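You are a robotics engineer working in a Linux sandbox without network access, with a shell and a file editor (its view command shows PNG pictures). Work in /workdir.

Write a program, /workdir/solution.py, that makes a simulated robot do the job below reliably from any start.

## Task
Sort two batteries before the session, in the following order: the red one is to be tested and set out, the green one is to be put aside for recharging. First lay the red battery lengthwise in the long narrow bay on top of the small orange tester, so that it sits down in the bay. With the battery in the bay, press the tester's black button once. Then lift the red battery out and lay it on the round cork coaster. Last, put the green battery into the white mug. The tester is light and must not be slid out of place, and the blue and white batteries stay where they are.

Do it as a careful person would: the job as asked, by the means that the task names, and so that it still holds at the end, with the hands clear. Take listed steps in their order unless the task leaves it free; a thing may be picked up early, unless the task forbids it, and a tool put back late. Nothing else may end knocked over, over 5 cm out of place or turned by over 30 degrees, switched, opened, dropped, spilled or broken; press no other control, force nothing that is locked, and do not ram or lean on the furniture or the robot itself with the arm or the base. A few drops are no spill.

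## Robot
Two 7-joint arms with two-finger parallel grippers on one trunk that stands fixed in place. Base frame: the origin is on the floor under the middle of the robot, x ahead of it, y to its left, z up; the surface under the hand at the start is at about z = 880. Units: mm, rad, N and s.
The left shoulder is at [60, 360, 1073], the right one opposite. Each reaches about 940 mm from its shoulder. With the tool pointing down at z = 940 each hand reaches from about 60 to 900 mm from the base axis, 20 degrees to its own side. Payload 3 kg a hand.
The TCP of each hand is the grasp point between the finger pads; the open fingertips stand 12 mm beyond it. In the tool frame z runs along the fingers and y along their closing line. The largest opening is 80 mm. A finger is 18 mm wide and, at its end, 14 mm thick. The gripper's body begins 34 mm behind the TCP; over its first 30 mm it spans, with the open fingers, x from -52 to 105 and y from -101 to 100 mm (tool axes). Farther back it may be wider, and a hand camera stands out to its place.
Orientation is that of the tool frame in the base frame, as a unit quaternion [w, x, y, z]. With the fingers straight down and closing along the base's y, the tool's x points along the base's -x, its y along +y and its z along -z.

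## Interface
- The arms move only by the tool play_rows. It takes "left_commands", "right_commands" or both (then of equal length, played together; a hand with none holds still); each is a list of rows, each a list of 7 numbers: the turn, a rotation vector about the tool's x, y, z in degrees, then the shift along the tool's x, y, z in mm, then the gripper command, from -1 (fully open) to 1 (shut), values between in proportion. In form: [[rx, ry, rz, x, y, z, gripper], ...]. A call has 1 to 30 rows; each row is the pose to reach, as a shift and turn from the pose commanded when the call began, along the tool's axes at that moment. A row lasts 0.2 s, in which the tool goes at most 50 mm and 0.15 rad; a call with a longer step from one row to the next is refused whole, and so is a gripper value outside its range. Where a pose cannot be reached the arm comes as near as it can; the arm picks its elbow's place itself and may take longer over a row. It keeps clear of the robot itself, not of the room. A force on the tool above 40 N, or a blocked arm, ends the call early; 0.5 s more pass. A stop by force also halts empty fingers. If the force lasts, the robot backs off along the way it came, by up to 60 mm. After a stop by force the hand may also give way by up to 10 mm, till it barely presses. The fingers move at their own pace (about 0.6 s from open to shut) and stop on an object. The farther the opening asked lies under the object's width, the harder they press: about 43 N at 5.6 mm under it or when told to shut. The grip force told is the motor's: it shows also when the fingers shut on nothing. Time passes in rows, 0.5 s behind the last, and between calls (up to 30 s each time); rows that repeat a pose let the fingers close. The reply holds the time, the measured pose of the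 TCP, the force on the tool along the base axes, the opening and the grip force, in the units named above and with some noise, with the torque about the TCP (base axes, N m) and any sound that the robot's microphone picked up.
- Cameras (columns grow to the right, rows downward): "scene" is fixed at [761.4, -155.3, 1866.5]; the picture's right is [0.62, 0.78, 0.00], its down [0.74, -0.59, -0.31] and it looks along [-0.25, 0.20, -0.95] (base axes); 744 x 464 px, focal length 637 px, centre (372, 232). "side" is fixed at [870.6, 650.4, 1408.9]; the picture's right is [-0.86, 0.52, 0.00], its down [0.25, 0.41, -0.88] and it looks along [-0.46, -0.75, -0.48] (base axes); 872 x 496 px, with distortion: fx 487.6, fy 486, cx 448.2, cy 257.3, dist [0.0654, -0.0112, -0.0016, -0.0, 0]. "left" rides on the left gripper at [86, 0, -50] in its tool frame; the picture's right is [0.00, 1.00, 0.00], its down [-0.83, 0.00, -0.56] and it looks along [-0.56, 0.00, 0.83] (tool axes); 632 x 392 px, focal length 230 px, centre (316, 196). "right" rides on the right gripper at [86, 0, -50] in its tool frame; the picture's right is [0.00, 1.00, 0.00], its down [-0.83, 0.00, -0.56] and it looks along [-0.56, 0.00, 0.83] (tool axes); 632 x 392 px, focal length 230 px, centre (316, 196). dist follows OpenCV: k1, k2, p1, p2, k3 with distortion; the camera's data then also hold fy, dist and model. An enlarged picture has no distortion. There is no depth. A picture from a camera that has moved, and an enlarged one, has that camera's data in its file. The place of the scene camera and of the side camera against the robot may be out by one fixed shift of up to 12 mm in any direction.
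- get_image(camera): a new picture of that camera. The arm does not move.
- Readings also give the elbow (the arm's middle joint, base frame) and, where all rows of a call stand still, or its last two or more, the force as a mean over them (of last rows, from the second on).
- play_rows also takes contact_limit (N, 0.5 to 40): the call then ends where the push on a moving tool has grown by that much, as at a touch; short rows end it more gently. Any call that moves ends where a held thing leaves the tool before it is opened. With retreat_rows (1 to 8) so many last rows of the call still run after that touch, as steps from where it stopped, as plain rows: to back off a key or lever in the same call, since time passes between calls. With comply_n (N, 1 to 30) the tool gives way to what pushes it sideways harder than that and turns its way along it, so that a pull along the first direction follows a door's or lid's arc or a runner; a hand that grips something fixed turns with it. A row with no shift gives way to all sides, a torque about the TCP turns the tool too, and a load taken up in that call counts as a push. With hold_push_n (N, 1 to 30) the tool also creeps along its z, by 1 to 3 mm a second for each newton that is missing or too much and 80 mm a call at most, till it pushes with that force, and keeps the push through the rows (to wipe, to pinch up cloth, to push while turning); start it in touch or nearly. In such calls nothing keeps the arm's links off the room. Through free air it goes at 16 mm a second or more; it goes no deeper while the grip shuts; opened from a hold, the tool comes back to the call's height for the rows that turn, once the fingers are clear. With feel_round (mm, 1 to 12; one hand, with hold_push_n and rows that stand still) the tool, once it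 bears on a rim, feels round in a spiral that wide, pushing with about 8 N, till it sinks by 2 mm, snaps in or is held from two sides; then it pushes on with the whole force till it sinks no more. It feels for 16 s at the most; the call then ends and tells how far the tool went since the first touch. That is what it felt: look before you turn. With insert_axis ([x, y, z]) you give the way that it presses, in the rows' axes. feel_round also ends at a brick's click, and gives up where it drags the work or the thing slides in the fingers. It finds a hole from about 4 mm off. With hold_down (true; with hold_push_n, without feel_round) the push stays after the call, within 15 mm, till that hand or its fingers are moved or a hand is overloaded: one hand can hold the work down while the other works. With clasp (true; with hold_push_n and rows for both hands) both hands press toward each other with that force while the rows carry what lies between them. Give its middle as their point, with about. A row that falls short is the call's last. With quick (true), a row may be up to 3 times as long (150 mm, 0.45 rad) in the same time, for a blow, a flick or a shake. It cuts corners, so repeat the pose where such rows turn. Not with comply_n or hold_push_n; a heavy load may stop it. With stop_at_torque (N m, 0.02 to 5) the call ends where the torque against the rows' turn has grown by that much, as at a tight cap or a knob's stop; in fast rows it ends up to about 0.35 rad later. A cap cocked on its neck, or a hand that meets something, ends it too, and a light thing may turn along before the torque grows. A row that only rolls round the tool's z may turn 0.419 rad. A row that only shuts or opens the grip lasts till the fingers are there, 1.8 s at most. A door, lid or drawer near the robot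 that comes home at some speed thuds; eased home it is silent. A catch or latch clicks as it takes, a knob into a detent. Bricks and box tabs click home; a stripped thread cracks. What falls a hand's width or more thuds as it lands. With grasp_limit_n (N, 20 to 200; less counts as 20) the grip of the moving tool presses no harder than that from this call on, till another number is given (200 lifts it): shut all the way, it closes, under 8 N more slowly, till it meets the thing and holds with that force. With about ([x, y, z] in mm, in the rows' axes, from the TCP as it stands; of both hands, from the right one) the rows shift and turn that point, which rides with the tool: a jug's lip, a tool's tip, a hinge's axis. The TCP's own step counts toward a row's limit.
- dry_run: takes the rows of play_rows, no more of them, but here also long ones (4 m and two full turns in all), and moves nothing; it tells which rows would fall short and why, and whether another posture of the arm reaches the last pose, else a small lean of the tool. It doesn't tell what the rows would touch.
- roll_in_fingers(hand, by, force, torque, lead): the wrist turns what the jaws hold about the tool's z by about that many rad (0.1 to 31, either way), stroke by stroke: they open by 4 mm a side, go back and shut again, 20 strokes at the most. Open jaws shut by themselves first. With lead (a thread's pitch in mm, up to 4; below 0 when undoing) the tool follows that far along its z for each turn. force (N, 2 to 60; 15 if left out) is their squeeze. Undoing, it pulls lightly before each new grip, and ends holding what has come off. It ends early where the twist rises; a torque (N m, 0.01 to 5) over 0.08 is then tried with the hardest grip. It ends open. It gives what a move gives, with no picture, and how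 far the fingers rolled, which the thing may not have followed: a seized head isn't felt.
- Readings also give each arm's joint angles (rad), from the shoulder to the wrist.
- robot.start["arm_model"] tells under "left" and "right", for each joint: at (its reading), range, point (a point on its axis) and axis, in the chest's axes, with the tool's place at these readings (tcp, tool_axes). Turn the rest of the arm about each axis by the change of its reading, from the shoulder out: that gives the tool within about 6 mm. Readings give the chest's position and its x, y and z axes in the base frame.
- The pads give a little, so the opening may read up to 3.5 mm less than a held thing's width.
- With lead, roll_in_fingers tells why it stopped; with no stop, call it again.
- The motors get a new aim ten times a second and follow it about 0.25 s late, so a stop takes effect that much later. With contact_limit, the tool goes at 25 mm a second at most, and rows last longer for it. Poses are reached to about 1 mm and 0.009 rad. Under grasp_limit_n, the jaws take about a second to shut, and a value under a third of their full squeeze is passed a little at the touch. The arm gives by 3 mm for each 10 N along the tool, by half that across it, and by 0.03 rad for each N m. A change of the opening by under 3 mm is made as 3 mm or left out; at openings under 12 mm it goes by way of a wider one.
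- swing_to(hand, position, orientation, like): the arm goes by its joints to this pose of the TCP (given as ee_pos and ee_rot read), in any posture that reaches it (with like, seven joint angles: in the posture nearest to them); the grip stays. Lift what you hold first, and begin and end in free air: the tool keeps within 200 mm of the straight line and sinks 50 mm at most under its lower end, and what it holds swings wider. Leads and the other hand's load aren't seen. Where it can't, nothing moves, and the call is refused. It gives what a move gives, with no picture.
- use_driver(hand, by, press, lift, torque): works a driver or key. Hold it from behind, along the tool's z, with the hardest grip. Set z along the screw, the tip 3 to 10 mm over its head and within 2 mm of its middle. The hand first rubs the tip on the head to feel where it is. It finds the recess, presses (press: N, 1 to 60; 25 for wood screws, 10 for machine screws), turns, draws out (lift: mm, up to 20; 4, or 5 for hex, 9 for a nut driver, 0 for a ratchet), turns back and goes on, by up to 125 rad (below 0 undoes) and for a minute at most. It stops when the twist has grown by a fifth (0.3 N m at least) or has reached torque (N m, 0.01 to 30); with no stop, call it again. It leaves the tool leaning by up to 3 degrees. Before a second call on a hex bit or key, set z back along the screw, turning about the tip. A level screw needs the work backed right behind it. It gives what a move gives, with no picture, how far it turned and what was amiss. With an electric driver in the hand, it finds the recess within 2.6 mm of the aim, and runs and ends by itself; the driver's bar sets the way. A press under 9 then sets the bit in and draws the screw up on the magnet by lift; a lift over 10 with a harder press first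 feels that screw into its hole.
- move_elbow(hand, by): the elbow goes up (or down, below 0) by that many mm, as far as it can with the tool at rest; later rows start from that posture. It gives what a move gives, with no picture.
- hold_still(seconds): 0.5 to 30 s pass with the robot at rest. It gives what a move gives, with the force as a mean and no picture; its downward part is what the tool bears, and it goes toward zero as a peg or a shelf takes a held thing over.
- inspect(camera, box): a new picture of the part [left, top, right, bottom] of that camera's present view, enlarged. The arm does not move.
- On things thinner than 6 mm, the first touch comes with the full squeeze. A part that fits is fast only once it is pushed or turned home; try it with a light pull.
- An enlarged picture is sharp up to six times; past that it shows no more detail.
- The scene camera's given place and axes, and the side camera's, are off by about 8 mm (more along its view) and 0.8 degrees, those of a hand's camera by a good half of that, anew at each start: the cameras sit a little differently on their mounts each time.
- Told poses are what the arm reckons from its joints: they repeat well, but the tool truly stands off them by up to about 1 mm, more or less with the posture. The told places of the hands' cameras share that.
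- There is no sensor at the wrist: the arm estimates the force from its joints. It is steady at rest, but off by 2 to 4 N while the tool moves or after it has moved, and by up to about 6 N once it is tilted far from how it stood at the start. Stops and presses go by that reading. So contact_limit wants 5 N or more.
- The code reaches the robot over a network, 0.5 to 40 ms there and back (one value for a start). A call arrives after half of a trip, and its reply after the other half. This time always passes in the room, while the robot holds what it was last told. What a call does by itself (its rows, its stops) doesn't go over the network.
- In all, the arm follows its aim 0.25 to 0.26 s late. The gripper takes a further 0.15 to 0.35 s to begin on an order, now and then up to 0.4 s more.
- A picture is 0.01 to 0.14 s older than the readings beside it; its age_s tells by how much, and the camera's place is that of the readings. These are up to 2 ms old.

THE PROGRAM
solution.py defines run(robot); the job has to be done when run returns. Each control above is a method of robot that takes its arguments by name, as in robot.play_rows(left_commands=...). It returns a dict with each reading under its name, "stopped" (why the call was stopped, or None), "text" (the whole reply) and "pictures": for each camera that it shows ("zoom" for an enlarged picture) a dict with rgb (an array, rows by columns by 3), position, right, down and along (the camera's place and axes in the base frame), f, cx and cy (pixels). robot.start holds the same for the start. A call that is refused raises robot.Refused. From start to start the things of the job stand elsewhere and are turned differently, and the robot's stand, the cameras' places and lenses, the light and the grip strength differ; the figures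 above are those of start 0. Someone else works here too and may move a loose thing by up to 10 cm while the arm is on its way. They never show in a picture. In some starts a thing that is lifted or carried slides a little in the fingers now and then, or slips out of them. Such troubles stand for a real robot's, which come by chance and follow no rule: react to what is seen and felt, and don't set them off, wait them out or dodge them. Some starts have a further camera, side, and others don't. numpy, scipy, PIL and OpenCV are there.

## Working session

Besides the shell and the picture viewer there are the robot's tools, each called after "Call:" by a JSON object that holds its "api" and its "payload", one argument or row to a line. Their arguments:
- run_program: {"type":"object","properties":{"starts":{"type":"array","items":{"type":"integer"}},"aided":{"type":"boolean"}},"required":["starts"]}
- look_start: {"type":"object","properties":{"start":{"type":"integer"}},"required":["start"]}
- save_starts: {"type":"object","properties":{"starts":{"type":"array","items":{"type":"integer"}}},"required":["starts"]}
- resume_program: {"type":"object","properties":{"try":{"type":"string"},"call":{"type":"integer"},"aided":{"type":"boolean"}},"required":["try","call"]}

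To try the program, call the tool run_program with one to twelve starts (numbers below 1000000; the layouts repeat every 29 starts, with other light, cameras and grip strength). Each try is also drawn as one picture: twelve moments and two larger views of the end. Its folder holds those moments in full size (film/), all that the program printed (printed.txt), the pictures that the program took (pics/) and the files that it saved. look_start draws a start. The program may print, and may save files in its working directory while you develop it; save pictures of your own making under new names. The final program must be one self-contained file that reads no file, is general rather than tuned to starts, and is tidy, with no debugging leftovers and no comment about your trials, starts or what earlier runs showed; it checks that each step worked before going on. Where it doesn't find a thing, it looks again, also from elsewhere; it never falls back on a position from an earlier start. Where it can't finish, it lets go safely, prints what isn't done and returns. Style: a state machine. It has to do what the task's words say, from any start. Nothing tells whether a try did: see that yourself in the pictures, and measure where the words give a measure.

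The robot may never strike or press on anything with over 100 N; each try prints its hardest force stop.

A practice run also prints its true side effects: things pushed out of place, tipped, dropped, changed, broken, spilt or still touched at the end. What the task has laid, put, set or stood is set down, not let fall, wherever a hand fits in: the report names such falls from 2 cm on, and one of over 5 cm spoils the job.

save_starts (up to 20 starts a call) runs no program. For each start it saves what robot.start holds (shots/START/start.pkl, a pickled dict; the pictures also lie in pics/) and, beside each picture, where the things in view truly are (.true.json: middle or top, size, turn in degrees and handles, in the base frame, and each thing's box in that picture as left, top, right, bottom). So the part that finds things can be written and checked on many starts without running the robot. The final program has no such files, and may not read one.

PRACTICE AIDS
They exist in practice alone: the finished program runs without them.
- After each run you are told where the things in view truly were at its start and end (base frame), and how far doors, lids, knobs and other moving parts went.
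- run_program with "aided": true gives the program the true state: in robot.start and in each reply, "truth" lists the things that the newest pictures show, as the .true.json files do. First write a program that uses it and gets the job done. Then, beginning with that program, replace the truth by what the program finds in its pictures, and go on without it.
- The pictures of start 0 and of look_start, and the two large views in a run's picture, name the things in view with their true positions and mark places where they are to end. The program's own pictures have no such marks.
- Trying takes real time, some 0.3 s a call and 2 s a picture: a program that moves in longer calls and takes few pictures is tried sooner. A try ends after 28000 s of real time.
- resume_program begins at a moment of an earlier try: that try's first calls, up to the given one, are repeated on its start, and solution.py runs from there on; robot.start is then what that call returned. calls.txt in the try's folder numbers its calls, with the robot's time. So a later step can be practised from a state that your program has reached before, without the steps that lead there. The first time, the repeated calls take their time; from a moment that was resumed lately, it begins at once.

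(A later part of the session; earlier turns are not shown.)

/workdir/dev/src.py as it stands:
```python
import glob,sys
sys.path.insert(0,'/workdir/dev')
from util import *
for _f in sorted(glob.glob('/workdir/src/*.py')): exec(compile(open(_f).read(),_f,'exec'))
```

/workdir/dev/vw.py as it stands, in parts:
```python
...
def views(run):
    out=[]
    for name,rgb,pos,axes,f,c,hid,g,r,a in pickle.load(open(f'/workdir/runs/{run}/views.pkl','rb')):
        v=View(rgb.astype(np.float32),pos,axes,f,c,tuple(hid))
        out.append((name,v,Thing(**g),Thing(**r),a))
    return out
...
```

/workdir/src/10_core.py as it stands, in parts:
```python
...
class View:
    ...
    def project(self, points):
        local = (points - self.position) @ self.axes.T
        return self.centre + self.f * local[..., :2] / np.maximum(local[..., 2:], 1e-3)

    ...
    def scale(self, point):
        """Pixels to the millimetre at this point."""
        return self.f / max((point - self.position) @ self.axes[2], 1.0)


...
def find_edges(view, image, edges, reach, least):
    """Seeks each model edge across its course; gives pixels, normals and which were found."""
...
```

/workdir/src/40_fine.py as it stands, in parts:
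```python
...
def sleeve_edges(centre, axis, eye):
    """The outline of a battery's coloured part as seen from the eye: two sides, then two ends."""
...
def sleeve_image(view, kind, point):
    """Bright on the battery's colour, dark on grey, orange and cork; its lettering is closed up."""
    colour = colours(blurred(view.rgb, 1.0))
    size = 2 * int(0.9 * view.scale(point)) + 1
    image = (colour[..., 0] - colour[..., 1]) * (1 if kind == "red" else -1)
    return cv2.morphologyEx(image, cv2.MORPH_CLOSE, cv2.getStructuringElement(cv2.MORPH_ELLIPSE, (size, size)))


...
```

```bash
cd /workdir && cat src/50_hand.py src/60_table.py
```

```text
# ---------------------------------------------------------------- cameras and hands

DOWN = np.diag([-1.0, 1.0, -1.0])
TIP = 12.4            # fingertips beyond the TCP
TOUCH = 6.0           # N
HELD_WIDTH = {"end": LENGTH - 1, "side": 2 * RADIUS - 1}


class Setback(Exception):
    """A step did not work out."""


@dataclass
class Pose:
    """The fingers point down, turned by yaw, then tilted about their closing line."""
    position: np.ndarray
    yaw: float = 0.0
    tilt: float = 0.0

    @property
    def rotation(self):
        return spin(self.yaw) @ DOWN @ turn(self.tilt * EY)

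    def point(self, local):
        return self.position + local @ self.rotation.T

    def bringing(self, local, point):
        """The pose, turned like this one, that brings a point of the tool to the given one."""
        return replace(self, position=point - self.rotation @ local)

    def raised(self, by):
        return replace(self, position=self.position + by * EZ)

    def at_height(self, height):
        return self.raised(height - self.position[2])

    def towards(self, goal, part):
        return Pose(*(mine + part * (its - mine) for mine, its in zip(astuple(self), astuple(goal))))

    def gap(self, other):
        """The level distance and the turn between two poses."""
        return (np.linalg.norm((other.position - self.position)[:2]),
                np.hypot(wrap(other.yaw - self.yaw), other.tilt - self.tilt))


def block(low, high, spacing):
    """Points on the faces of a box."""
    sides = [np.linspace(a, b, int((b - a) / spacing) + 2) for a, b in zip(low, high)]
    points = np.stack(np.meshgrid(*sides), -1).reshape(-1, 3)
    return points[((points == low) | (points == high)).any(1)]


FINGER_PARTS = [block([-9, 0, -6], [9, 14.3, TIP], 5), block([-10, 8, -34], [10, 26, -12], 8)]
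HAND_BODY = np.concatenate([block([-26, -102, -60], [26, 102, -34], 10),
                            block([-33, -102, -110], [33, 102, -60], 12),
                            block([-53, -19, -100], [116, 19, -41], 10),  # with the camera
                            block([-50, -102, -190], [50, 102, -110], 20)])


def finger_parts(opening):
    return [(part + opening / 2 * EY) * [1, side, 1] for side in (1, -1) for part in FINGER_PARTS]


class Camera:
    """A camera that stands fixed."""

    def __init__(self, robot, name):
        self.robot, self.name = robot, name
        self.first = View.of(robot.start["pictures"][name])
        _, colour, sight = flattened(self.first, np.array([720, 0, TABLE]), (170, 600))
        self.table_colour = np.median(colour[sight], 0)

    def corrected(self, view):
        return view

    def outlook(self):
        """The camera as it stands now, with an old picture."""
        return self.first

    def picture(self):
        return self.corrected(View.of(self.robot.get_image(camera=self.name)["pictures"][self.name]))

    def enlarge(self, points):
        """An enlarged picture, as it is told, of the part of the view that holds the points."""
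        pixels = self.outlook().project(points)
        size = np.array(self.first.rgb.shape[1::-1])
        low, high = np.clip(pixels.min(0), 0, size), np.clip(pixels.max(0), 0, size)
        half = size * np.clip(((high - low) / size).max(), 1 / 6, 1) / 2
        middle = np.clip((low + high) / 2, half, size - half)
        box = [int(round(edge)) for edge in (*(middle - half), *(middle + half))]
        return View.of(self.robot.inspect(camera=self.name, box=box)["pictures"]["zoom"])

    def close_up(self, point, span):
        ring = ring_edge(point, span, np.linspace(0, 2 * np.pi, 12), 0)[:, 0]
        return self.corrected(self.enlarge(ring))


class Hand(Camera):
    """An arm with its gripper and the camera on it."""

    def __init__(self, robot, name):
        super().__init__(robot, name)
        self.side = 1 if name == "left" else -1
        self.shoulder = np.array([60.0, self.side * 360.0, 1073.0])
        self.rest = Pose(np.array([480.0, self.side * 420.0, 1230.0]))
        self.reply = robot.start
        self.opening = 80.0
        self.mount = ((self.first.position - self.position) @ self.rotation, self.first.axes @ self.rotation)
        self.change = np.zeros(6)
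        self.load = None  # the battery between the fingers, in the tool frame
        self.grip = None  # "end" or "side"

    def reading(self, name):
        return np.array(self.reply[f"{self.name}_{name}"], float)

    @property
    def position(self):
        return self.reading("ee_pos")

    @property
    def rotation(self):
        return Rotation.from_quat(np.roll(self.reading("ee_rot"), -1)).as_matrix()

    @property
    def pose(self):
        axes = self.rotation
        return self.unwound(Pose(self.position, np.arctan2(-axes[0, 1], axes[1, 1]),
                                 np.arctan2(axes[2, 0], -axes[2, 2])))

    def twist(self, pose):
        """About how far the last joint stands from the middle of its range."""
        out = pose.position - self.shoulder
        return wrap(pose.yaw - np.arctan2(out[1], out[0]) + self.side * np.pi / 4)

    def unwound(self, pose):
        """The pose with its yaw counted so that a turn to it stays within the last joint's range."""
        twist = self.twist(pose)
        return replace(pose, yaw=wrap(pose.yaw - twist) + twist)

    def strain(self, pose):
        """0 for an easy pose, growing near the arm's limits, infinite beyond them."""
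        along = pose.rotation[:, 2]
        wrist = pose.position - 207 * along - self.shoulder
        stretch = np.linalg.norm(wrist - 88 * unit(wrist - wrist @ along * along))
        twist = abs(self.twist(pose))
        if stretch > 714 or twist > 2.7:
            return np.inf
        return max(0, stretch - 680) / 10 + max(0, twist - 2.2) * 4

    def corrected(self, view):
        view = view.shifted(self.change)
        parts = finger_parts(float(self.reading("width")) - 1)
        if self.load:
            parts.append(self.load.centre + block([-8, -8, -8], [8, 8, 8], 16)
                         + np.array([-19, 19])[:, None, None] * self.load.axis)
        for part in parts:
            view = view.behind(self.position + part.reshape(-1, 3) @ self.rotation.T)
        return view

    def outlook(self):
        place, axes = self.mount
        return self.first.posed(self.position + self.rotation @ place, axes @ self.rotation.T).shifted(self.change)

    def between_fingers(self, low, high):
        """An enlarged picture of a box of the tool frame, with the camera posed in that frame."""
        return self.enlarge(self.position + block(low, high, 200) @ self.rotation.T).posed(*self.mount)

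    def calibrate(self):
        views, openings = [], []
        for opening in (14, 80):
            self.open_to(opening)
            views.append(self.between_fingers([-18, -opening / 2 - 36, -22], [18, opening / 2 + 36, 24]))
            openings.append(float(self.reading("width")))
        change, quality = fit_mount(views, openings)
        if quality < 0.55:
            raise Setback(f"the {self.name} camera does not make out its fingers")
        self.change = change

    def check_load(self):
        """Measures how the battery sits between the fingers now."""
        view = self.between_fingers(self.load.centre - [32, 34, 12], self.load.centre + [32, 34, 12])
        spread = [2, 0.1, 2, 0.01, 0.01] if self.grip == "end" else [3, 0.1, 2, 0.01, 0.15]
        load = fit_sleeve(view.shifted(self.change), self.load, spread, (8, 5, 3, 1.5, 0.7))
        if load.quality > 0.5:
            self.load = load
        elif self.grip == "end":  # a grip on the sides hides much of it, but keeps it in line
            raise Setback(f"the {load.kind} battery sits askew in the fingers")

    def play(self, poses, **options):
        """Goes through the poses, a row each; tells whether the call was stopped."""
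        axes, grip = self.rotation, 1 - self.opening / 40
        rows = [[*np.degrees(Rotation.from_matrix(axes.T @ rotation).as_rotvec()), *(shift @ axes), grip]
                for shift, rotation in poses]
        self.reply = self.robot.play_rows(**{f"{self.name}_commands": np.array(rows).tolist()}, **options)
        if self.load and abs(self.reading("width") - HELD_WIDTH[self.grip]) > 4:
            kind, self.load = self.load.kind, None
            raise Setback(f"the {kind} battery slipped from the fingers")
        return bool(self.reply["stopped"])

    def open_to(self, opening):
        self.opening = float(opening)
        self.play([(np.zeros(3), self.rotation)] * 4)

    def shift(self, way, step, **options):
        """A straight move from the pose last commanded; tells whether it was stopped."""
        count = int(np.clip(np.ceil(np.linalg.norm(way) / step), 1, 29))
        parts = [*np.arange(1, count + 1) / count, 1]
        return self.play([(part * way, self.rotation) for part in parts], **options)

    def go(self, goal):
        """Moves through free air, easing in and out, more slowly with a load."""
        goal, pace = self.unwound(goal), 22.0 if self.load else 42.0

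        def rows_to(end):
            start = self.pose
            swing = np.hypot(end.yaw - start.yaw, end.tilt - start.tilt)
            return np.pi / 2 * max(np.linalg.norm(end.position - start.position) / pace, swing / 0.12)

        for legs in range(int(rows_to(goal) / 26) + 1, 0, -1):
            start = self.pose
            end = start.towards(goal, 1 / legs)
            parts = (1 - np.cos(np.linspace(0, np.pi, min(int(rows_to(end)) + 3, 30))[1:])) / 2
            poses = [start.towards(end, part) for part in (*parts, 1)]
            if self.play([(pose.position - start.position, pose.rotation) for pose in poses]):
                raise Setback(f"the {self.name} arm was stopped: {self.reply['stopped']}")
        if np.linalg.norm(self.position - goal.position) > 8 or self.pose.gap(goal)[1] > 0.06:
            raise Setback(f"the {self.name} arm falls short")

    def align(self, goal):
        """Takes out what is left of the level error, at the present height."""
        for _ in range(3):
            distance, swing = self.pose.gap(goal)
            if distance > 0.45 or swing > 0.012:
                self.go(goal.at_height(self.position[2]))

    def lower(self, height):
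        """Feels its way straight down and tells whether it got there; a stop counts once it repeats."""
        stop = np.inf
        while self.position[2] > height + 1.5 and self.shift(
                (height - self.position[2]) * EZ, 4.0, contact_limit=TOUCH):
            if stop - self.position[2] < 2:
                return self.position[2] < height + 3
            stop = self.position[2]
        return True

    def touch_down(self, goal):
        """Comes down gently on what is expected at this pose; tells how much higher it was met."""
        height = goal.position[2]
        if self.lower(height + 8):
            self.align(goal)
            self.shift((height - 7 - self.position[2]) * EZ, 1.2, contact_limit=TOUCH)
        return self.position[2] - height

    def ease_off(self):
        """Lifts the fingertips just clear, so that they do not drag what they stand on."""
        height = self.position[2] + 0.35
        for _ in range(4):
            if self.position[2] < height:
                self.shift(0.7 * EZ, 1)

    def let_go(self, room):
        """Opens by so much and draws the fingers up from the battery."""
        self.load = None
        self.open_to(self.reading("width") + room)
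        self.shift(35 * EZ, 7.0)


# ---------------------------------------------------------------- what stands where

SEARCH_MIDDLE, SEARCH_HALF = np.array([640.0, 0.0]), (280, 760)
MARGINS = ((16, 0.0), (9, 1.0), (5, 2.5), (2.5, 5.0))  # room beside the hand, and the cost of so little


class Table:
    """The things as they were last seen."""

    def __init__(self):
        self.height = TABLE
        self.things = {}

    def support(self, point):
        """The height on which a battery at this place lies."""
        tester, coaster, mug = (self.things.get(kind) for kind in ("tester", "coaster", "mug"))
        if tester and np.all(abs(tester.local(point)[:2]) < TESTER[:2]):
            in_bay = np.all(abs(tester.local(point) - BAY)[:2] < [8, 6])
            return tester.centre[2] + in_bay * BAY[2]
        for thing, radius, height in ((coaster, COASTER_RADIUS, COASTER_HEIGHT), (mug, MUG_INNER, MUG_FLOOR)):
            if thing and level_distance(point, thing.centre) < radius:
                return self.height + height
        return self.height

    def grounded(self, thing, eye):
        """The thing at the height that its place calls for; None if its size in the picture denies it."""
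        if thing.kind == "tester":
            options = [thing]
        elif thing.kind in ("coaster", "mug"):
            options = [thing.at_height(self.height + HEIGHT[thing.kind], eye)]
        else:
            levels = self.height + RADIUS + np.array([0, COASTER_HEIGHT, TESTER[2] + BAY[2], TESTER[2]])
            options = [thing.at_height(level, eye) for level in levels]
            options = [option for option in options
                       if abs(self.support(option.centre) + RADIUS - option.centre[2]) < 3] or options
        best = min(options, key=lambda option: abs(option.centre[2] - thing.centre[2]))
        return best if abs(best.centre[2] - thing.centre[2]) < 6 + 0.06 * (eye[2] - best.centre[2]) else None

    def skyline(self, points, margin, without):
        """The height of whatever known stands within the margin of each point."""
        heights = np.full(len(points), self.height)

        def stands(distance, top):
            np.maximum(heights, np.where(distance < margin, top, 0), out=heights)

        def box(local, half):
            return np.linalg.norm(np.maximum(abs(local[:, :2]) - half, 0), axis=1)

        for kind, thing in self.things.items():
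            local, top = thing.local(points), thing.centre[2]
            if kind in without:
                continue
            if kind == "tester":
                stands(box(local, TESTER[:2]), top)
                stands(box(local - BUTTON, [7.5, 13]), top + 2 * BUTTON[2])
            elif kind == "coaster":
                stands(box(local, 0) - COASTER_RADIUS, top)
            elif kind == "mug":
                stands(box(local, 0) - MUG_OUTER, top)
                for way in thing.handles:
                    stands(box(local @ spin(way) - 58 * EX, [19, 9]), top - 4)
            else:
                stands(box(local, [LENGTH / 2, RADIUS]), top + RADIUS)
        return heights

    def floor(self, pose, opening, margin, without):
        """The lowest heights of the TCP that the fingers, and the hand's body, allow at this pose."""
        fingers, body = pose.point(np.concatenate(finger_parts(opening))), pose.point(HAND_BODY)
        return [pose.position[2] + (self.skyline(points, room, without) + above - points[:, 2]).max()
                for points, room, above in ((fingers, 0.6 * margin, 0), (body, margin, 8))]

    def note(self, thing):
        """What two looks tell of the handle of a mug that has not moved is put together."""
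        before = self.things.get(thing.kind)
        if before and level_distance(before.centre, thing.centre) < 12:
            thing.handles = tuple(way for way in thing.handles if way in before.handles) or thing.handles
        self.things[thing.kind] = thing
        return thing

    def sight(self, camera, guess):
        """Takes a close look at the place; gives the thing if it is there, and notes it."""
        kind, outlook = guess.kind, camera.outlook()
        if not outlook.inside(outlook.project(guess.centre), 10):
            return None
        view = camera.close_up(guess.centre, SPAN[kind])
        nearby = candidates(view, camera.table_colour, kind, guess.centre, [SPAN[kind] + 20] * 2, 0.3)
        thing = max((FIT[kind](view, start) for start in (guess, *nearby[:1])), key=lambda fit: fit.quality)
        thing = self.grounded(thing, view.position) if thing.quality > 0.6 else None
        return thing and self.note(thing)

    def seek(self, camera, kind):
        """Looks for the thing where it was, then all over what the camera sees."""
        def guesses():
            if kind in self.things:
                yield self.things[kind]
            middle = np.array([*SEARCH_MIDDLE, self.height + HEIGHT[kind]])
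            yield from candidates(camera.picture(), camera.table_colour, kind, middle, SEARCH_HALF, 0.42)

        return next(filter(None, (self.sight(camera, guess) for guess in guesses())), None)

    def seated(self, battery):
        """Whether the battery lies down in the bay."""
        tester = self.things["tester"]
        off = abs(tester.local(battery.centre) - BAY - RADIUS * EZ)
        return np.all(off < [2.6, 2.4, 3]) and abs(np.sin(battery.yaw - tester.yaw)) < 0.07
```

```bash
cd /workdir && cat src/70_plan.py src/80_job.py
```

```text
# ---------------------------------------------------------------- choosing how to take and where to put

HOVER = 38.0       # over a thing, for the last look at it
MUG_DEPTH = 24.0   # of the fingertips under the rim; deeper, the fingers are too wide
DETOUR = 14.0      # the cost of laying a battery aside to take it anew
ROUND = np.radians(np.arange(0, 360, 15))
TILTS = (0.0, 0.15, -0.15, 0.3, -0.3, 0.45, -0.45, 0.6, -0.6)
# For each grip: how far the battery's middle lies beyond the TCP, the hand's yaw against the
# battery's, the openings, and the ways of being off: a shift from its middle, and a skew that the
# closing fingers take out.
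GRIPS = {"end": (10.3, (np.pi / 2, -np.pi / 2), (66, 58), [(0, 0), (3, 0), (-3, 0)]),
         "side": (9.0, (0.0, np.pi), (32, 22), [*product((0, 6, -6), (0, 0.25, -0.25, 0.5, -0.5)), (16, 0), (-16, 0)])}


@dataclass
class Plan:
    cost: float
    hand: Hand
    pose: Pose
    opening: float = 0.0
    grip: str = ""
    by_touch: bool = False  # the fingertips have to stand on what the battery lies in


class Planner:
    """Weighs poses by reach, room and the way there; what failed before counts against its like."""

    def __init__(self, table, hands):
        self.table, self.hands = table, hands
        self.failed = []

    def effort(self, hand, pose):
        high = pose.at_height(max(pose.position[2] + HOVER, self.table.height + 80))
        distance, swing = hand.pose.gap(pose)
        cost = max(hand.strain(pose), hand.strain(high)) + 7 * abs(pose.tilt) + distance / 400
        cost += 0.25 * abs(hand.unwound(pose).yaw - hand.pose.yaw) - 2 * (distance < 30 and swing < 0.12)
        for plan in self.failed:
            distance, swing = plan.pose.gap(pose)
            cost += 3 * (plan.hand is hand and distance < 20 and swing < 0.14)
        return cost

    def cheapest(self, plans, fitted):
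        """The best plan, counting the room beside the hand; fitted gives it as the margin allows, or None."""
        options = [(plan.cost + cost, plan, margin) for plan in plans for margin, cost in MARGINS]
        for cost, plan, margin in sorted(options, key=lambda option: option[0]):
            plan = fitted(plan, margin) if cost < np.inf else None
            if plan:
                return replace(plan, cost=cost)
        return None

    def taking(self, battery, goal):
        """How to take the battery so that it can be brought to the goal."""
        plans = []
        for hand, (grip, (depth, turns, openings, offsets)) in product(self.hands, GRIPS.items()):
            for against in turns:
                load = Thing(battery.kind, depth * EZ, np.pi + against)
                onward = self.placing(hand, load, grip, goal, from_here=False)
                for tilt, (shift, skew) in product(TILTS, offsets):
                    pose = Pose(battery.centre, battery.yaw + against + skew, tilt)
                    pose = pose.bringing(depth * EZ, battery.centre + shift * heading(pose.yaw - skew))
                    cost = self.effort(hand, pose) + abs(shift) / 3 + 10 * abs(skew)
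                    cost += min(onward.cost, DETOUR) if onward and abs(shift) < 10 else DETOUR
                    for opening, by_touch in product(openings, (False, True)[:1 + (grip == "end")]):
                        extra = 1.5 * (opening < openings[0]) + 6 * by_touch
                        plans.append(Plan(cost + extra, hand, pose, opening + 24 * abs(skew), grip, by_touch))

        def fitted(plan, margin):
            fingers, body = self.table.floor(plan.pose, plan.opening, margin, [battery.kind])
            height = fingers if plan.by_touch else max(fingers + 2.5, plan.pose.position[2])
            most = 4.7 if plan.by_touch else 2 + 3.5 * abs(plan.pose.tilt)
            if height < body or height - plan.pose.position[2] > most:
                return None
            return replace(plan, pose=plan.pose.at_height(height))

        return self.cheapest(plans, fitted)

    def placing(self, hand, load, grip, goal, from_here=True):
        """How to bring the load to the goal: the tester, the coaster, the mug or a free spot."""
        if {"tester": "end", "mug": "side"}.get(goal.kind, grip) != grip:
            return None
        yaws, costs = ROUND, np.zeros(len(ROUND))
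        local, point = load.centre, goal.centre + RADIUS * EZ
        tilts = TILTS if grip == "end" else [np.clip(-np.arctan(load.axis[2] / load.axis[0]), -0.6, 0.6)]
        if goal.kind == "tester":  # best with the plus end at the bay's mark
            yaws, costs = goal.yaw + load.yaw + np.array([np.pi, 0]), [0, 2]
            point = goal.point(BAY + RADIUS * EZ)
        elif goal.kind == "mug":
            local, point, tilts = np.array([0.4 * load.centre[0], 0, TIP]), goal.centre - MUG_DEPTH * EZ, TILTS[:5]
        plans = []
        for (yaw, cost), tilt in product(zip(yaws, costs), tilts):
            pose = Pose(point, yaw, tilt).bringing(local, point)
            cost += self.effort(hand, pose) if from_here else hand.strain(pose.raised(HOVER)) + 7 * abs(tilt)
            plans.append(Plan(cost, hand, pose, HELD_WIDTH[grip] + 10, grip))

        def fitted(plan, margin):
            fingers, body = self.table.floor(plan.pose, plan.opening, margin, [load.kind])
            height = plan.pose.position[2]
            if goal.kind == "mug":
                return plan if height > body else None
            if fingers > height + 9 or max(height, fingers) < body:
                return None
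            return replace(plan, pose=plan.pose.at_height(max(height, fingers)))

        return self.cheapest(plans, fitted)

    def pressing(self):
        tester = self.table.things["tester"]
        point = tester.point(BUTTON) + TIP * EZ
        poses = [Pose(point, tester.yaw + yaw) for yaw in ROUND[::3]]
        plans = [Plan(self.effort(hand, pose), hand, pose) for hand, pose in product(self.hands, poses)]
        return self.cheapest(plans, lambda plan, margin: plan if max(
            self.table.floor(plan.pose, 0, margin, ["tester"])) < point[2] - 6 else None)

    def looking(self, hands, point, distance):
        """A pose from which a hand's camera looks nearly straight down on the point."""
        plans = []
        for hand, yaw in product(hands, ROUND):
            pose = Pose(point, yaw, 0.3).bringing(hand.mount[0], point + distance * (EZ - 0.06 * heading(yaw)))
            plans.append(Plan(self.effort(hand, pose), hand, pose, hand.opening))
        return self.cheapest(plans, lambda plan, margin: plan if max(
            self.table.floor(plan.pose, plan.opening, 3 * margin, [])) < plan.pose.position[2] - 15 else None)

    def free_spots(self, held):
        """Bare places between the things, which are sure to be on the table, the roomiest first."""
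        things = self.table.things
        spots = np.array([one.centre + part * (other.centre - one.centre)
                          for one, other in combinations(things.values(), 2) for part in np.linspace(0, 1, 15)])
        spots[:, 2] = self.table.height
        room = np.min([np.linalg.norm((spots - thing.centre)[:, :2], axis=1) - ROOM[kind]
                       for kind, thing in things.items() if kind != held], 0)
        worth = np.minimum(room, 60) - np.linalg.norm((spots - things[held].centre)[:, :2], axis=1) / 20
        return [Thing("spot", spots[index]) for index in np.argsort(-worth) if room[index] > 0]


# ---------------------------------------------------------------- the state machine

STEPS = ("lay the red battery in the tester's bay", "press the tester's button",
         "lay the red battery on the coaster", "put the green battery into the mug")
NAMES = {"red": "red battery", "green": "green battery"}
MOST_VISITS = 9


class Job:
    """Each state is a method that returns the next one; a Setback leads to after_setback."""

    def __init__(self, robot):
        self.troubles = (Setback, robot.Refused)
        self.hands = [Hand(robot, "left"), Hand(robot, "right")]
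        self.scene = Camera(robot, "scene")
        self.table = Table()
        self.things = self.table.things
        self.planner = Planner(self.table, self.hands)
        self.plan = None
        self.done = 0  # how many of the STEPS hold
        self.surveys = 0
        self.origin = None  # where the battery in hand was taken
        self.hitches = 0  # setbacks since then

    # ---- moving and looking

    @property
    def holder(self):
        return next((hand for hand in self.hands if hand.load), None)

    @property
    def errand(self):
        """The battery whose turn it is, and where it has to go."""
        return (("red", "tester"), ("red", "tester"), ("red", "coaster"), ("green", "mug"))[min(self.done, 3)]

    def safe_height(self, hand, pose):
        if "mug" not in self.things:
            return self.table.height + MUG_HEIGHT + 60
        held = [hand.load.kind] if hand.load else []
        return max(self.table.height + 80, *np.add(self.table.floor(pose, hand.opening, 60, held), [32, 12]))

    def move(self, hand, goal):
        """Up, across and, feeling its way, down again."""
        start, goal = hand.pose, hand.unwound(goal)
        distance, swing = start.gap(goal)
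        height = max(start.position[2], goal.position[2])
        if distance > 15 or swing > 0.25:
            safe = max(self.safe_height(hand, start.towards(goal, part)) for part in np.linspace(0, 1, 11))
            if start.position[2] < safe - 5:
                hand.go(start.at_height(safe))
            height = max(safe, goal.position[2])
        hand.go(goal.at_height(height))
        if not hand.lower(goal.position[2]):
            raise Setback(f"something is in the {hand.name} hand's way")

    def park(self, hand):
        if np.linalg.norm(hand.position - hand.rest.position) > 20:
            self.move(hand, hand.rest)

    def travel(self, hand, goal):
        """Moves one hand, with the other out of its way."""
        self.park(self.hands[hand is self.hands[0]])
        self.move(hand, goal)

    def nearest_hands(self, kind):
        if kind not in self.things:
            return self.hands
        return sorted(self.hands, key=lambda hand: np.linalg.norm(hand.position - self.things[kind].centre))

    def look_down_on(self, point, distance):
        plan = self.planner.looking([self.holder] if self.holder else self.hands, point, distance)
        if plan:
            self.travel(plan.hand, plan.pose)

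    def find(self, kind):
        """Looks from where the hands are, then where the scene camera hints, then from other places."""
        def seen():
            return any(self.table.seek(hand, kind) for hand in self.nearest_hands(kind))

        if seen():
            return self.things[kind]
        if self.table.seek(self.scene, kind):
            self.look_down_on(self.things[kind].centre, 240)
            if seen():
                return self.things[kind]
        for (x, y, yaw), hand in product(((520, 150, 0), (640, 380, 0), (660, 200, -1.2), (420, 330, 0)), self.hands):
            self.travel(hand, Pose(np.array([x, hand.side * y, self.table.height + 300]), hand.side * yaw, 0.2))
            if self.table.seek(hand, kind):
                return self.things[kind]
        raise Setback(f"the {NAMES.get(kind, kind)} is not to be found")

    def mind_mug(self, *kinds):
        """The mug is tall and may have been moved: before work beside it, a hand looks at it from above."""
        mug = self.things["mug"]
        if any(level_distance(mug.centre, self.things[kind].centre) < 220 for kind in kinds if kind != "mug"):
            self.look_down_on(mug.centre, 190)
            self.find("mug")

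    def approach(self, planning, look, hover=HOVER):
        """Brings a hand over the planned pose, and follows the aim until a look from there bears it out."""
        for attempt in range(7):
            self.plan = plan = planning()
            if not plan:
                raise Setback("there is no room or reach for the hand")
            hand = plan.hand
            distance, swing = hand.pose.gap(plan.pose)
            if not hand.load and plan.opening != hand.opening:
                hand.open_to(plan.opening)
            if attempt and distance < 4 and swing < 0.1 and hand.position[2] < plan.pose.position[2] + 2 * hover:
                hand.align(plan.pose)
                return plan
            self.travel(hand, plan.pose.raised(hover))
            look()
        raise Setback("the aim does not settle")

    def carry_to(self, kind, hover=HOVER):
        """Brings the load over the tester, the coaster or the mug."""
        hand = self.holder

        def look():
            self.find(kind)
            hand.check_load()

        return self.approach(lambda: self.planner.placing(hand, hand.load, hand.grip, self.things[kind]), look, hover)

    def release(self, hand, room):
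        load = hand.load
        way = hand.rotation @ load.axis
        self.things[load.kind] = Thing(load.kind, hand.pose.point(load.centre), np.arctan2(way[1], way[0]))
        hand.let_go(room)

    def is_bare(self, spot):
        """Whether a hand's camera sees nothing but the table round the spot."""
        for hand in self.hands:
            if hand.outlook().inside(hand.outlook().project(spot.centre), 20):
                _, colour, sight = flattened(hand.close_up(spot.centre, 70), spot.centre, (44, 44))
                rough = np.linalg.norm(np.gradient(blurred(colour[..., 2], 0.8)), axis=0)
                tinted = np.linalg.norm((colour - hand.table_colour)[..., :2], axis=-1)
                if sight.mean() > 0.6:
                    return ((rough > 0.07) | (tinted > 0.2))[sight].mean() < 0.02
        return True

    # ---- states

    def survey(self):
        for hand in self.hands:
            place = np.array([540 + 40 * (self.surveys % 3), hand.side * 230, TABLE + 330 - 50 * (self.surveys % 3)])
            hand.go(Pose(place))
        self.surveys += 1
        for hand in self.hands:
            hand.calibrate()
        self.table.height = self.find("tester").centre[2] - TESTER[2]
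        for kind in ("mug", "coaster", "green", "red"):
            self.find(kind)
        self.look_down_on(self.things["tester"].centre, 200)
        self.table.height = self.find("tester").centre[2] - TESTER[2]
        for kind, thing in self.things.items():
            thing.centre[2] = self.table.height + HEIGHT[kind]
        return self.take

    def take(self):
        kind, goal = self.errand
        in_bay = self.table.seated(self.things[kind])

        def look():
            if in_bay:  # its walls hide the battery's sides, and tell its place better
                tester = self.find("tester")
                self.things[kind].centre = tester.point(BAY + RADIUS * EZ)
                self.things[kind].yaw = tester.yaw + np.pi * (self.things[kind].axis @ tester.axis < 0)
            else:
                self.find(kind)

        look()
        self.mind_mug(kind, goal)
        plan = self.approach(lambda: self.planner.taking(self.things[kind], self.things[goal]), look)
        hand, battery = plan.hand, self.things[kind]
        if plan.by_touch:
            if hand.touch_down(plan.pose) > 3:
                raise Setback("the fingers do not get down beside the battery")
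            hand.ease_off()
        elif not hand.lower(plan.pose.position[2]):
            raise Setback("the fingers do not get down beside the battery")
        hand.open_to(0)
        if abs(hand.reading("width") - HELD_WIDTH[plan.grip]) > 2.5:
            hand.open_to(plan.opening)
            raise Setback(f"the fingers did not close on the {kind} battery")
        centre, axis = (battery.centre - hand.position) @ hand.rotation, battery.axis @ hand.rotation
        quarter = np.round(np.arctan2(axis[1], axis[0]) / (np.pi / 2)) * np.pi / 2
        hand.grip, hand.load = plan.grip, Thing(kind, centre * [1, 0, 1], quarter, np.arcsin(axis[2]))
        self.origin, self.hitches = hand.pose, 0
        hand.shift(HOVER * EZ, 5)
        return self.check_grip

    def check_grip(self):
        hand, goal = self.holder, self.errand[1]
        hand.check_load()
        if abs(hand.load.centre[0]) > 11 or not self.planner.placing(hand, hand.load, hand.grip, self.things[goal]):
            return self.lay_aside
        return {"tester": self.seat, "coaster": self.lay_on_coaster, "mug": self.put_into_mug}[goal]

    def lay_aside(self):
        """Sets the battery down on a free place, or else where it came from, to take it anew."""
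        hand = self.holder
        tried = []
        for spot in self.planner.free_spots(hand.load.kind):
            if len(tried) > 4 or any(level_distance(spot.centre, other.centre) < 40 for other in tried):
                continue
            self.plan = plan = self.planner.placing(hand, hand.load, hand.grip, spot)
            if plan:
                tried.append(spot)
                self.travel(hand, plan.pose.raised(2 * HOVER))
                if self.is_bare(spot):
                    hand.touch_down(plan.pose)
                    self.release(hand, 12)
                    return self.take
        self.travel(hand, self.origin.raised(HOVER))
        hand.touch_down(self.origin)
        self.release(hand, 9)
        return self.take

    def seat(self):
        """The battery is in the bay once the fingertips beside it stand on the tester."""
        plan = self.carry_to("tester")
        hand, tester = plan.hand, self.things["tester"]
        caught = np.clip((hand.load.centre[2] + RADIUS - TIP) / 2, 1.2, 2.5)
        for along in (0, 1.4, -1.4, 2.6, -2.6):
            met = hand.touch_down(replace(plan.pose, position=plan.pose.position + along * tester.axis))
            if -3 < met < caught:
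                hand.ease_off()
                self.release(hand, 9)
                return self.check_seat
            if not 0 < met < 8:
                break
            hand.shift((8 - met) * EZ, 3)
        raise Setback("the red battery does not go down into the bay")

    def check_seat(self):
        self.look_down_on(self.things["tester"].point(BAY), 170)
        self.find("tester")
        self.done = int(self.table.seated(self.find("red")))
        return self.press if self.done else self.take

    def press(self):
        self.mind_mug("tester")
        plan = self.approach(self.planner.pressing, lambda: self.find("tester"))
        hand, top = plan.hand, plan.pose.position[2]
        if not hand.lower(top + 4):
            raise Setback("the fingers do not get down to the button")
        for way in (top - 3.5 - hand.position[2], -1.5, -1.5):
            stopped = hand.shift(way * EZ, 1.0)
            if "click" in str(hand.reply.get("heard")):
                self.done = 2
            if self.done == 2 or stopped:
                break
        if hand.position[2] > top - 3.5:  # held up at the end of the button's way
            self.done = 2
        hand.shift(HOVER * EZ, 6)
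        if self.done < 2:
            raise Setback("the button was missed")
        return self.take

    def lay_on_coaster(self):
        plan = self.carry_to("coaster")
        if abs(plan.hand.touch_down(plan.pose)) > 6.5:
            raise Setback("the red battery does not come down on the coaster")
        self.release(plan.hand, 12)
        return self.check_coaster

    def red_is_on_coaster(self):
        return level_distance(self.find("coaster").centre, self.find("red").centre) < COASTER_RADIUS - LENGTH / 2

    def check_coaster(self):
        self.look_down_on(self.things["coaster"].centre, 190)
        self.done = 3 if self.red_is_on_coaster() else 2
        return self.check_mug if self.done == 3 and self.green_may_be_in_mug() else self.take

    def green_may_be_in_mug(self):
        return level_distance(self.things["green"].centre, self.things["mug"].centre) < MUG_OUTER

    def put_into_mug(self):
        plan = self.carry_to("mug", HOVER + MUG_DEPTH)
        hand, mug = plan.hand, self.things["mug"]
        if not hand.lower(plan.pose.position[2]):
            raise Setback("the green battery does not go down into the mug")
        if not rim_is_in_place(hand.close_up(mug.centre, MUG_OUTER), mug):
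            raise Setback("the mug's rim is not round the green battery")
        self.release(hand, 6)
        return self.check_mug

    def check_mug(self):
        self.look_down_on(self.things["mug"].centre, 170)
        before = self.things["mug"].centre
        if level_distance(self.find("mug").centre, before) > 12:
            return self.check_mug
        hand, top = self.nearest_hands("mug")[0], self.things["mug"].centre
        points, colour, sight = flattened(hand.close_up(top, 50), top, (MUG_INNER, MUG_INNER))
        within = sight & (np.linalg.norm(points - top, axis=-1) < MUG_INNER - 1)
        if likeness(colour - hand.table_colour, TINT["green"])[within].sum() * CELL ** 2 < 40:
            return self.take
        self.done = 4
        return self.finish

    def finish(self):
        if not self.red_is_on_coaster():
            self.done = 2
            return self.take
        for hand in self.hands:
            self.park(hand)
        return None

    def after_setback(self, state):
        """Gets the hands clear of the things, and picks the state that starts the step over."""
        self.planner.failed += [self.plan] if self.plan else []
        self.plan = None
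        for hand in self.hands:
            if hand.position[2] < self.table.height + 120:
                hand.shift(HOVER * EZ, 6)
        if self.holder:
            self.hitches += 1
            return self.check_grip if self.hitches < 2 else self.lay_aside
        if state in (self.survey, self.finish, self.check_seat, self.check_coaster, self.check_mug):
            return state
        if state == self.press:
            return self.check_seat if self.done < 2 else self.take
        return self.check_mug if state == self.put_into_mug else self.look_again

    def look_again(self):
        kind = self.errand[0]
        self.look_down_on(self.things[kind].centre, 260)
        self.find(kind)
        return self.take

    def give_up(self):
        """Sets down what is held and takes the hands away."""
        for _ in range(3):
            with suppress(*self.troubles):
                if self.holder:
                    self.lay_aside()
        for hand in self.hands:
            with suppress(*self.troubles):
                self.park(hand)

    def run(self):
        state, visits = self.survey, Counter()
        while state and visits[state, self.done] < MOST_VISITS:
            visits[state, self.done] += 1
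            try:
                state = state()
            except self.troubles as setback:
                print(f"{state.__name__}: {setback}")
                with suppress(*self.troubles):
                    state = self.after_setback(state)
        if state:
            self.give_up()
        print("Not done: " + "; ".join(STEPS[self.done:]) if self.done < len(STEPS) else "All done.")


def run(robot):
    Job(robot).run()
```

```bash
cd /workdir && cat dev/trace.py dev/st.py dev/vw.py dev/t_bat.py dev/ed.py
```

```text
# ======== dev harness (not part of the final program)
import functools, pickle, time, traceback
_LOG = open("trace.txt", "w"); _V = []
def _r(x):
    if isinstance(x, Thing): return f"{x.kind}{np.round(x.centre,1).tolist()} yaw{np.degrees(x.yaw):.1f} p{np.degrees(x.pitch):.1f} q{x.quality:.2f}" + (f" h{np.round(np.degrees(x.handles)).astype(int).tolist()}" if x.handles else "")
    if isinstance(x, Pose): return f"{np.round(x.position,1).tolist()} yaw{np.degrees(x.yaw):.0f} t{x.tilt:.2f}"
    if isinstance(x, Plan): return f"plan({x.hand.name} {_r(x.pose)} {x.grip} o{x.opening} touch={x.by_touch} c{x.cost:.1f})"
    if isinstance(x, Camera): return x.name
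    if isinstance(x, (np.ndarray, float)): return str(np.round(x, 2).tolist())
    if isinstance(x, View): return "view"
    if isinstance(x, (str, bool, int, np.bool_)) or x is None: return str(x)
    return getattr(x, "__name__", "")
def _log(*a): print(*a, file=_LOG, flush=True)
def _wrap(cls, name, extra=None, pre=False):
    f = getattr(cls, name)
    @functools.wraps(f)
    def g(self, *a, **k):
        if pre: _log("==", name, f"t={max(h.reply['time_s'] for h in self.hands)} cpu={time.process_time():.0f}")
        try: r = f(self, *a, **k)
        except Setback as e:
            if pre: _log("!! SETBACK", name, e)
            raise
        if not pre and k.get("from_here", True): _log("  ", name, _r(self), *map(_r, a), "->", _r(r), extra(self) if extra else "")
        return r
    setattr(cls, name, g)
def _h(h): return f"@{_r(h.pose)} F{h.reading('contact_force').tolist()} w{h.reading('width')} {h.reply['stopped'] or ''} {h.reply.get('heard','')}"
for _n in ("go", "shift", "open_to"): _wrap(Hand, _n, _h)
_wrap(Hand, "touch_down"); _wrap(Hand, "check_load", lambda h: _r(h.load)); _wrap(Hand, "calibrate", lambda h: _r(h.change * [1, 1, 1, 57, 57, 57]))
_wrap(Table, "sight"); _wrap(Table, "seated"); _wrap(Job, "is_bare")
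for _n in ("taking", "placing", "pressing"): _wrap(Planner, _n)
for _n in ("survey take check_grip lay_aside seat check_seat press lay_on_coaster check_coaster put_into_mug check_mug finish look_again give_up").split(): _wrap(Job, _n, pre=True)
_JC = {}
def _J(rgb):
    if _JC.get("k") is not rgb: _JC.update(k=rgb, v=rgb.astype(np.uint8))
    return _JC["v"]
def _fit(f):
    def g(view, guess, *a):
        r = f(view, guess, *a); _log("      fit", len(_V), _r(r))
        _V.append((f.__name__, _J(view.rgb), view.position, view.axes, view.f, view.centre, view.hidden, vars(guess), vars(r), a)); return r
    return g
for _k in FIT: FIT[_k] = _fit(FIT[_k])
_fm = fit_mount
def fit_mount(*a):
    r = _fm(*a); _log("      mount quality", round(r[1], 2)); return r
_fs = fit_sleeve
def fit_sleeve(view, guess, spread, *a):
    return _fit(_fs)(view, guess, spread, *a) if a else _fs(view, guess, spread)
def run(robot):
    try: Job(robot).run()
    except Exception: _log(traceback.format_exc()); raise
    finally: _log("cpu", time.process_time()); pickle.dump(_V, open("views.pkl", "wb"))
import sys,glob,re,collections
for d in sorted(glob.glob(f'/workdir/runs/{sys.argv[1]}_*'),key=lambda d:int(d.split('start')[1])):
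    L=open(d+'/trace.txt').read().splitlines(); Q=collections.defaultdict(list); none=collections.Counter(); mv=[]; st=[]
    for l in L:
        m=re.match(r'\s+sight\s+(\w+) (\w+)\[([^\]]*)\].*-> (None|\w+\[([^\]]*)\] yaw\S+ p\S+ q(\S+))',l)
        if m:
            if m[4]=='None': none[m[2]]+=1
            else: Q[m[2]].append((float(m[6]),[float(x) for x in m[5].split(',')]))
        if l.startswith('=='): st.append(l.split()[1])
    for k,v in Q.items():
        for (q,a),(r,b) in zip(v,v[1:]):
            dd=((a[0]-b[0])**2+(a[1]-b[1])**2)**.5
            if dd>14 and k!='red': mv.append(f'{k}+{dd:.0f}')
    mq=[l.split()[-1] for l in L if 'mount quality' in l]
    td=[l.split('->')[1].strip() for l in L if l.strip().startswith('touch_down')]
    ld=[re.search(r'\[(.*)\].* q(\S+)',l) for l in L if l.strip().startswith('check_load')]
    print(d.split('/')[-1],'mq',*mq,'| minq',*[f'{k[0]}{min(q for q,_ in v):.2f}' for k,v in Q.items()],'| none',dict(none),'| td',*td,'| mv',*mv,'| aside',st.count('lay_aside'))
    print('     load',*[f"{m[1].split(',')[0]}/{m[1].split(',')[2].strip()}" for m in ld],*['\n     '+l[:110] for l in L if l.startswith('!!') or 'Error' in l])
from src import *
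def views(run):
    out=[]
    for name,rgb,pos,axes,f,c,hid,g,r,a in pickle.load(open(f'/workdir/runs/{run}/views.pkl','rb')):
        v=View(rgb.astype(np.float32),pos,axes,f,c,tuple(hid))
        out.append((name,v,Thing(**g),Thing(**r),a))
    return out
def draw(v,r):
    im=np.ascontiguousarray(v.rgb[...,::-1].astype(np.uint8))
    for h in v.hidden: cv2.polylines(im,[h],True,(255,200,0),1)
    if r.kind in('red','green'): P=np.r_[sleeve_edges(r.centre,r.axis,v.position)[:,0],[r.centre+25*r.axis]]
    elif r.kind=='tester': P=placed(TESTER_EDGES,spin(r.yaw),r.centre)[:,0]
    else: P=ring_edge(r.centre,50 if r.kind=='coaster' else MUG_INNER,np.linspace(0,6.28,40),0)[:,0]
    for u in v.project(P): cv2.circle(im,tuple(np.round(np.clip(u,-999,9999)).astype(int)),1,(0,255,255),-1)
    return im
if __name__=='__main__':
    import sys
    ims=[]
    for arg in sys.argv[1:]:
        run,idx=arg.split(':'); V=views(run)
        for i in map(int,idx.split(',')):
            name,v,g,r,a=V[i]; im=draw(v,r); im=cv2.resize(im,(474,294),interpolation=cv2.INTER_AREA)
            cv2.putText(im,f'{run[4:]}:{i} {r.kind} q{r.quality:.2f} z{r.centre[2]:.1f}',(4,14),0,.5,(255,255,255),1); ims.append(im)
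    while len(ims)%3: ims.append(ims[0]*0)
    cv2.imwrite('/workdir/dev/m.png',np.concatenate([np.concatenate(ims[i:i+3],1) for i in range(0,len(ims),3)],0))
from vw import *
from truths import *
import os
def batviews():
    out=[]
    for d in sorted(glob.glob('/workdir/runs/0*_start*')):
        if not os.path.exists(d+'/views.pkl') or '007' in d: continue
        s=int(d.split('start')[1]); T=truth_of(s%29); last=None
        for i,(name,v,g,r,_) in enumerate(views(d.split('/')[-1])):
            if name!='fit_battery': continue
            out.append((d.split('/')[-1],i,v,g,r,T))
    return out
if __name__=='__main__':
    B=batviews(); G={}
    for run,i,v,g,r,T in B: G.setdefault((run,r.kind,tuple(v.position.round(1)),v.f,tuple(v.centre.round())),[]).append((r.quality,i,v,r,T))
    for (run,kind,*_),L in G.items():
        q,i,v,r,T=max(L,key=lambda x:x[0])
        where='start' if level_distance(r.centre,T[kind][0])<30 else 'coaster' if level_distance(r.centre,T['coaster'][0])<40 else 'bay' if level_distance(r.centre,T['tester'][0])<50 else 'else'
        pol=where=='start' and abs(wrap(r.yaw-T[kind][1]))>1.5
        if (q<.7 and where!='else') or (where=='else' and q>.45 and r.centre[0]>790) or pol: print(f'{run}:{i}',kind,where,round(q,2),'POL' if pol else '',r.centre.round(),round(np.linalg.norm(v.position-r.centre)))
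    print(len(G))
def sub(f,a,b):
    f='/workdir/src/'+f; s=open(f).read(); assert s.count(a)==1,(f,s.count(a),a); open(f,'w').write(s.replace(a,b))
```

```bash
cd /workdir/dev && python t_bat.py 2>&1 | tail -40; python vw.py 012_start11:60,58 014_start27:56,63 009_start3:41 012_start8:8
```

```text
009_start0:68 red coaster 0.56  [632. 218. 896.] 498
009_start0:70 red coaster 0.56  [632. 217. 895.] 499
009_start3:41 red coaster 0.59  [660. 242. 894.] 184
009_start3:43 red coaster 0.66  [660. 242. 894.] 184
009_start4:60 red coaster 0.59  [761. 163. 895.] 585
012_start10:58 red coaster 0.59  [781. 265. 894.] 572
012_start11:58 red else 0.64  [ 891. -173.  866.] 341
012_start11:60 red coaster 0.5  [625. 185. 896.] 508
012_start11:62 red coaster 0.5  [627. 184. 894.] 510
012_start13:8 green start 0.24  [ 530. -224.  885.] 591
012_start14:52 red coaster 0.53  [619. 201. 896.] 498
012_start14:54 red coaster 0.62  [620. 201. 894.] 500
012_start7:52 red coaster 0.59  [702. 317. 896.] 506
012_start8:8 green start 0.97 POL [ 544. -213.  885.] 582
012_start9:53 red coaster 0.62  [683. 283. 895.] 506
013_start15:55 red coaster 0.66  [708. 106. 895.] 588
013_start17:52 red coaster 0.66  [800. 147. 894.] 618
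013_start21:14 red start 0.09  [712.  98. 888.] 298
014_start18:52 red coaster 0.66  [609. 295. 895.] 456
014_start21:14 red start 0.09  [712.  98. 888.] 298
014_start23:50 red coaster 0.66  [544. 459. 894.] 413
014_start27:56 red coaster 0.53  [630. 304. 895.] 467
014_start27:58 red coaster 0.59  [630. 304. 894.] 468
014_start27:63 red else 0.51  [ 862. -191.  917.] 351
014_start43:52 red coaster 0.66  [621. 195. 894.] 499
334
```

View /workdir/dev/m.png

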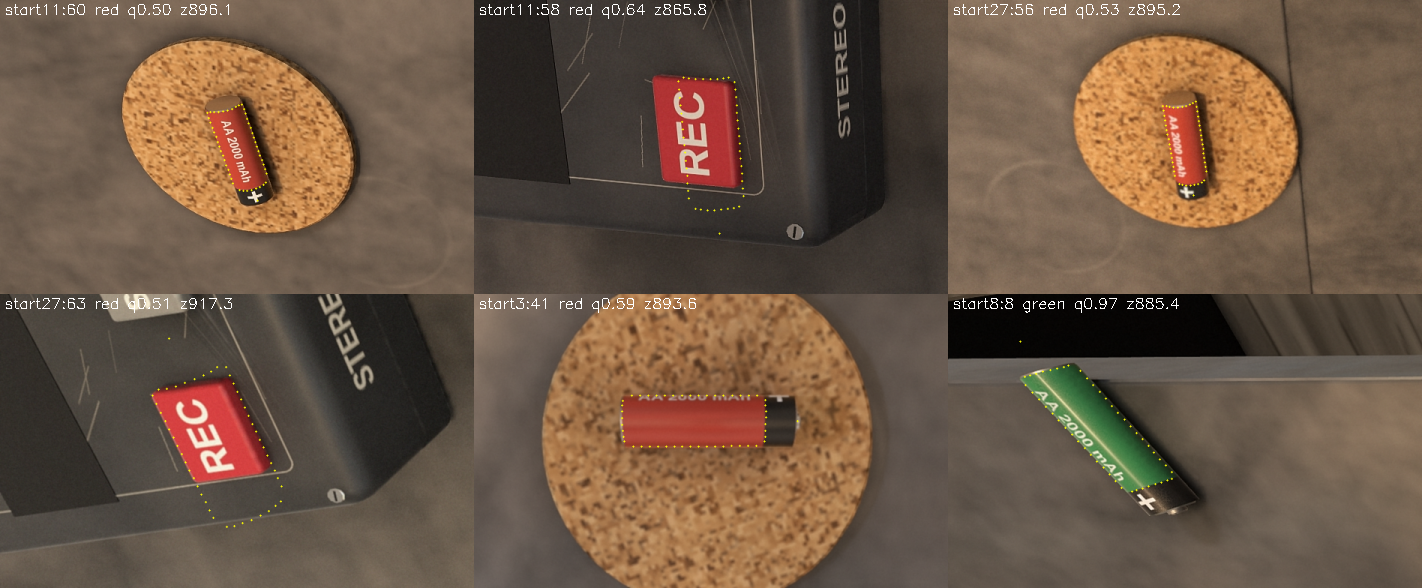

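```bash
cd /workdir/dev && cat > t_cork.py <<'EOF'
from vw import *
ims=[]
for run,i in [('012_start11',60),('014_start27',56),('009_start3',41),('009_start0',68),('012_start14',52),('012_start11',58)]:
    name,v,g,r,a=views(run)[i]
    im=sleeve_image(v,'red',r.centre)
    E=sleeve_edges(r.centre,r.axis,v.position)
    seen,n,found=find_edges(v,im,E,max(3,0.7*v.scale(r.centre)),0.08)
    off=((v.project(E[:,0])-seen)*n).sum(1)
    print(run,i,'scale',round(v.scale(r.centre),1),''.join('#' if f else '.' for f in found))
    c=v.project(r.centre).astype(int); s=int(32*v.scale(r.centre))
    x=cv2.normalize(im,None,0,255,cv2.NORM_MINMAX).astype(np.uint8)
    x=cv2.cvtColor(x,cv2.COLOR_GRAY2BGR)
    for u,f in zip(v.project(E[:,0]),found): cv2.circle(x,tuple(np.round(u).astype(int)),1,(0,255,0) if f else (0,0,255),-1)
    x=x[max(c[1]-s,0):c[1]+s,max(c[0]-s,0):c[0]+s]
    ims.append(cv2.resize(x,(400,400)))
cv2.imwrite('m.png',np.concatenate([np.concatenate(ims[:3],1),np.concatenate(ims[3:],1)],0))
EOF
python t_cork.py
```

```text
012_start11 60 scale 3.0 ################................########.#######
014_start27 56 scale 3.0 #################...##......#.#.################
009_start3 41 scale 4.7 #################...#.#......#######.####.######
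009_start0 68 scale 3.0 ################...#.........#..################
012_start14 52 scale 3.0 #################.............##################
012_start11 58 scale 4.4 ..##.###..##.#..##############...#######........
```

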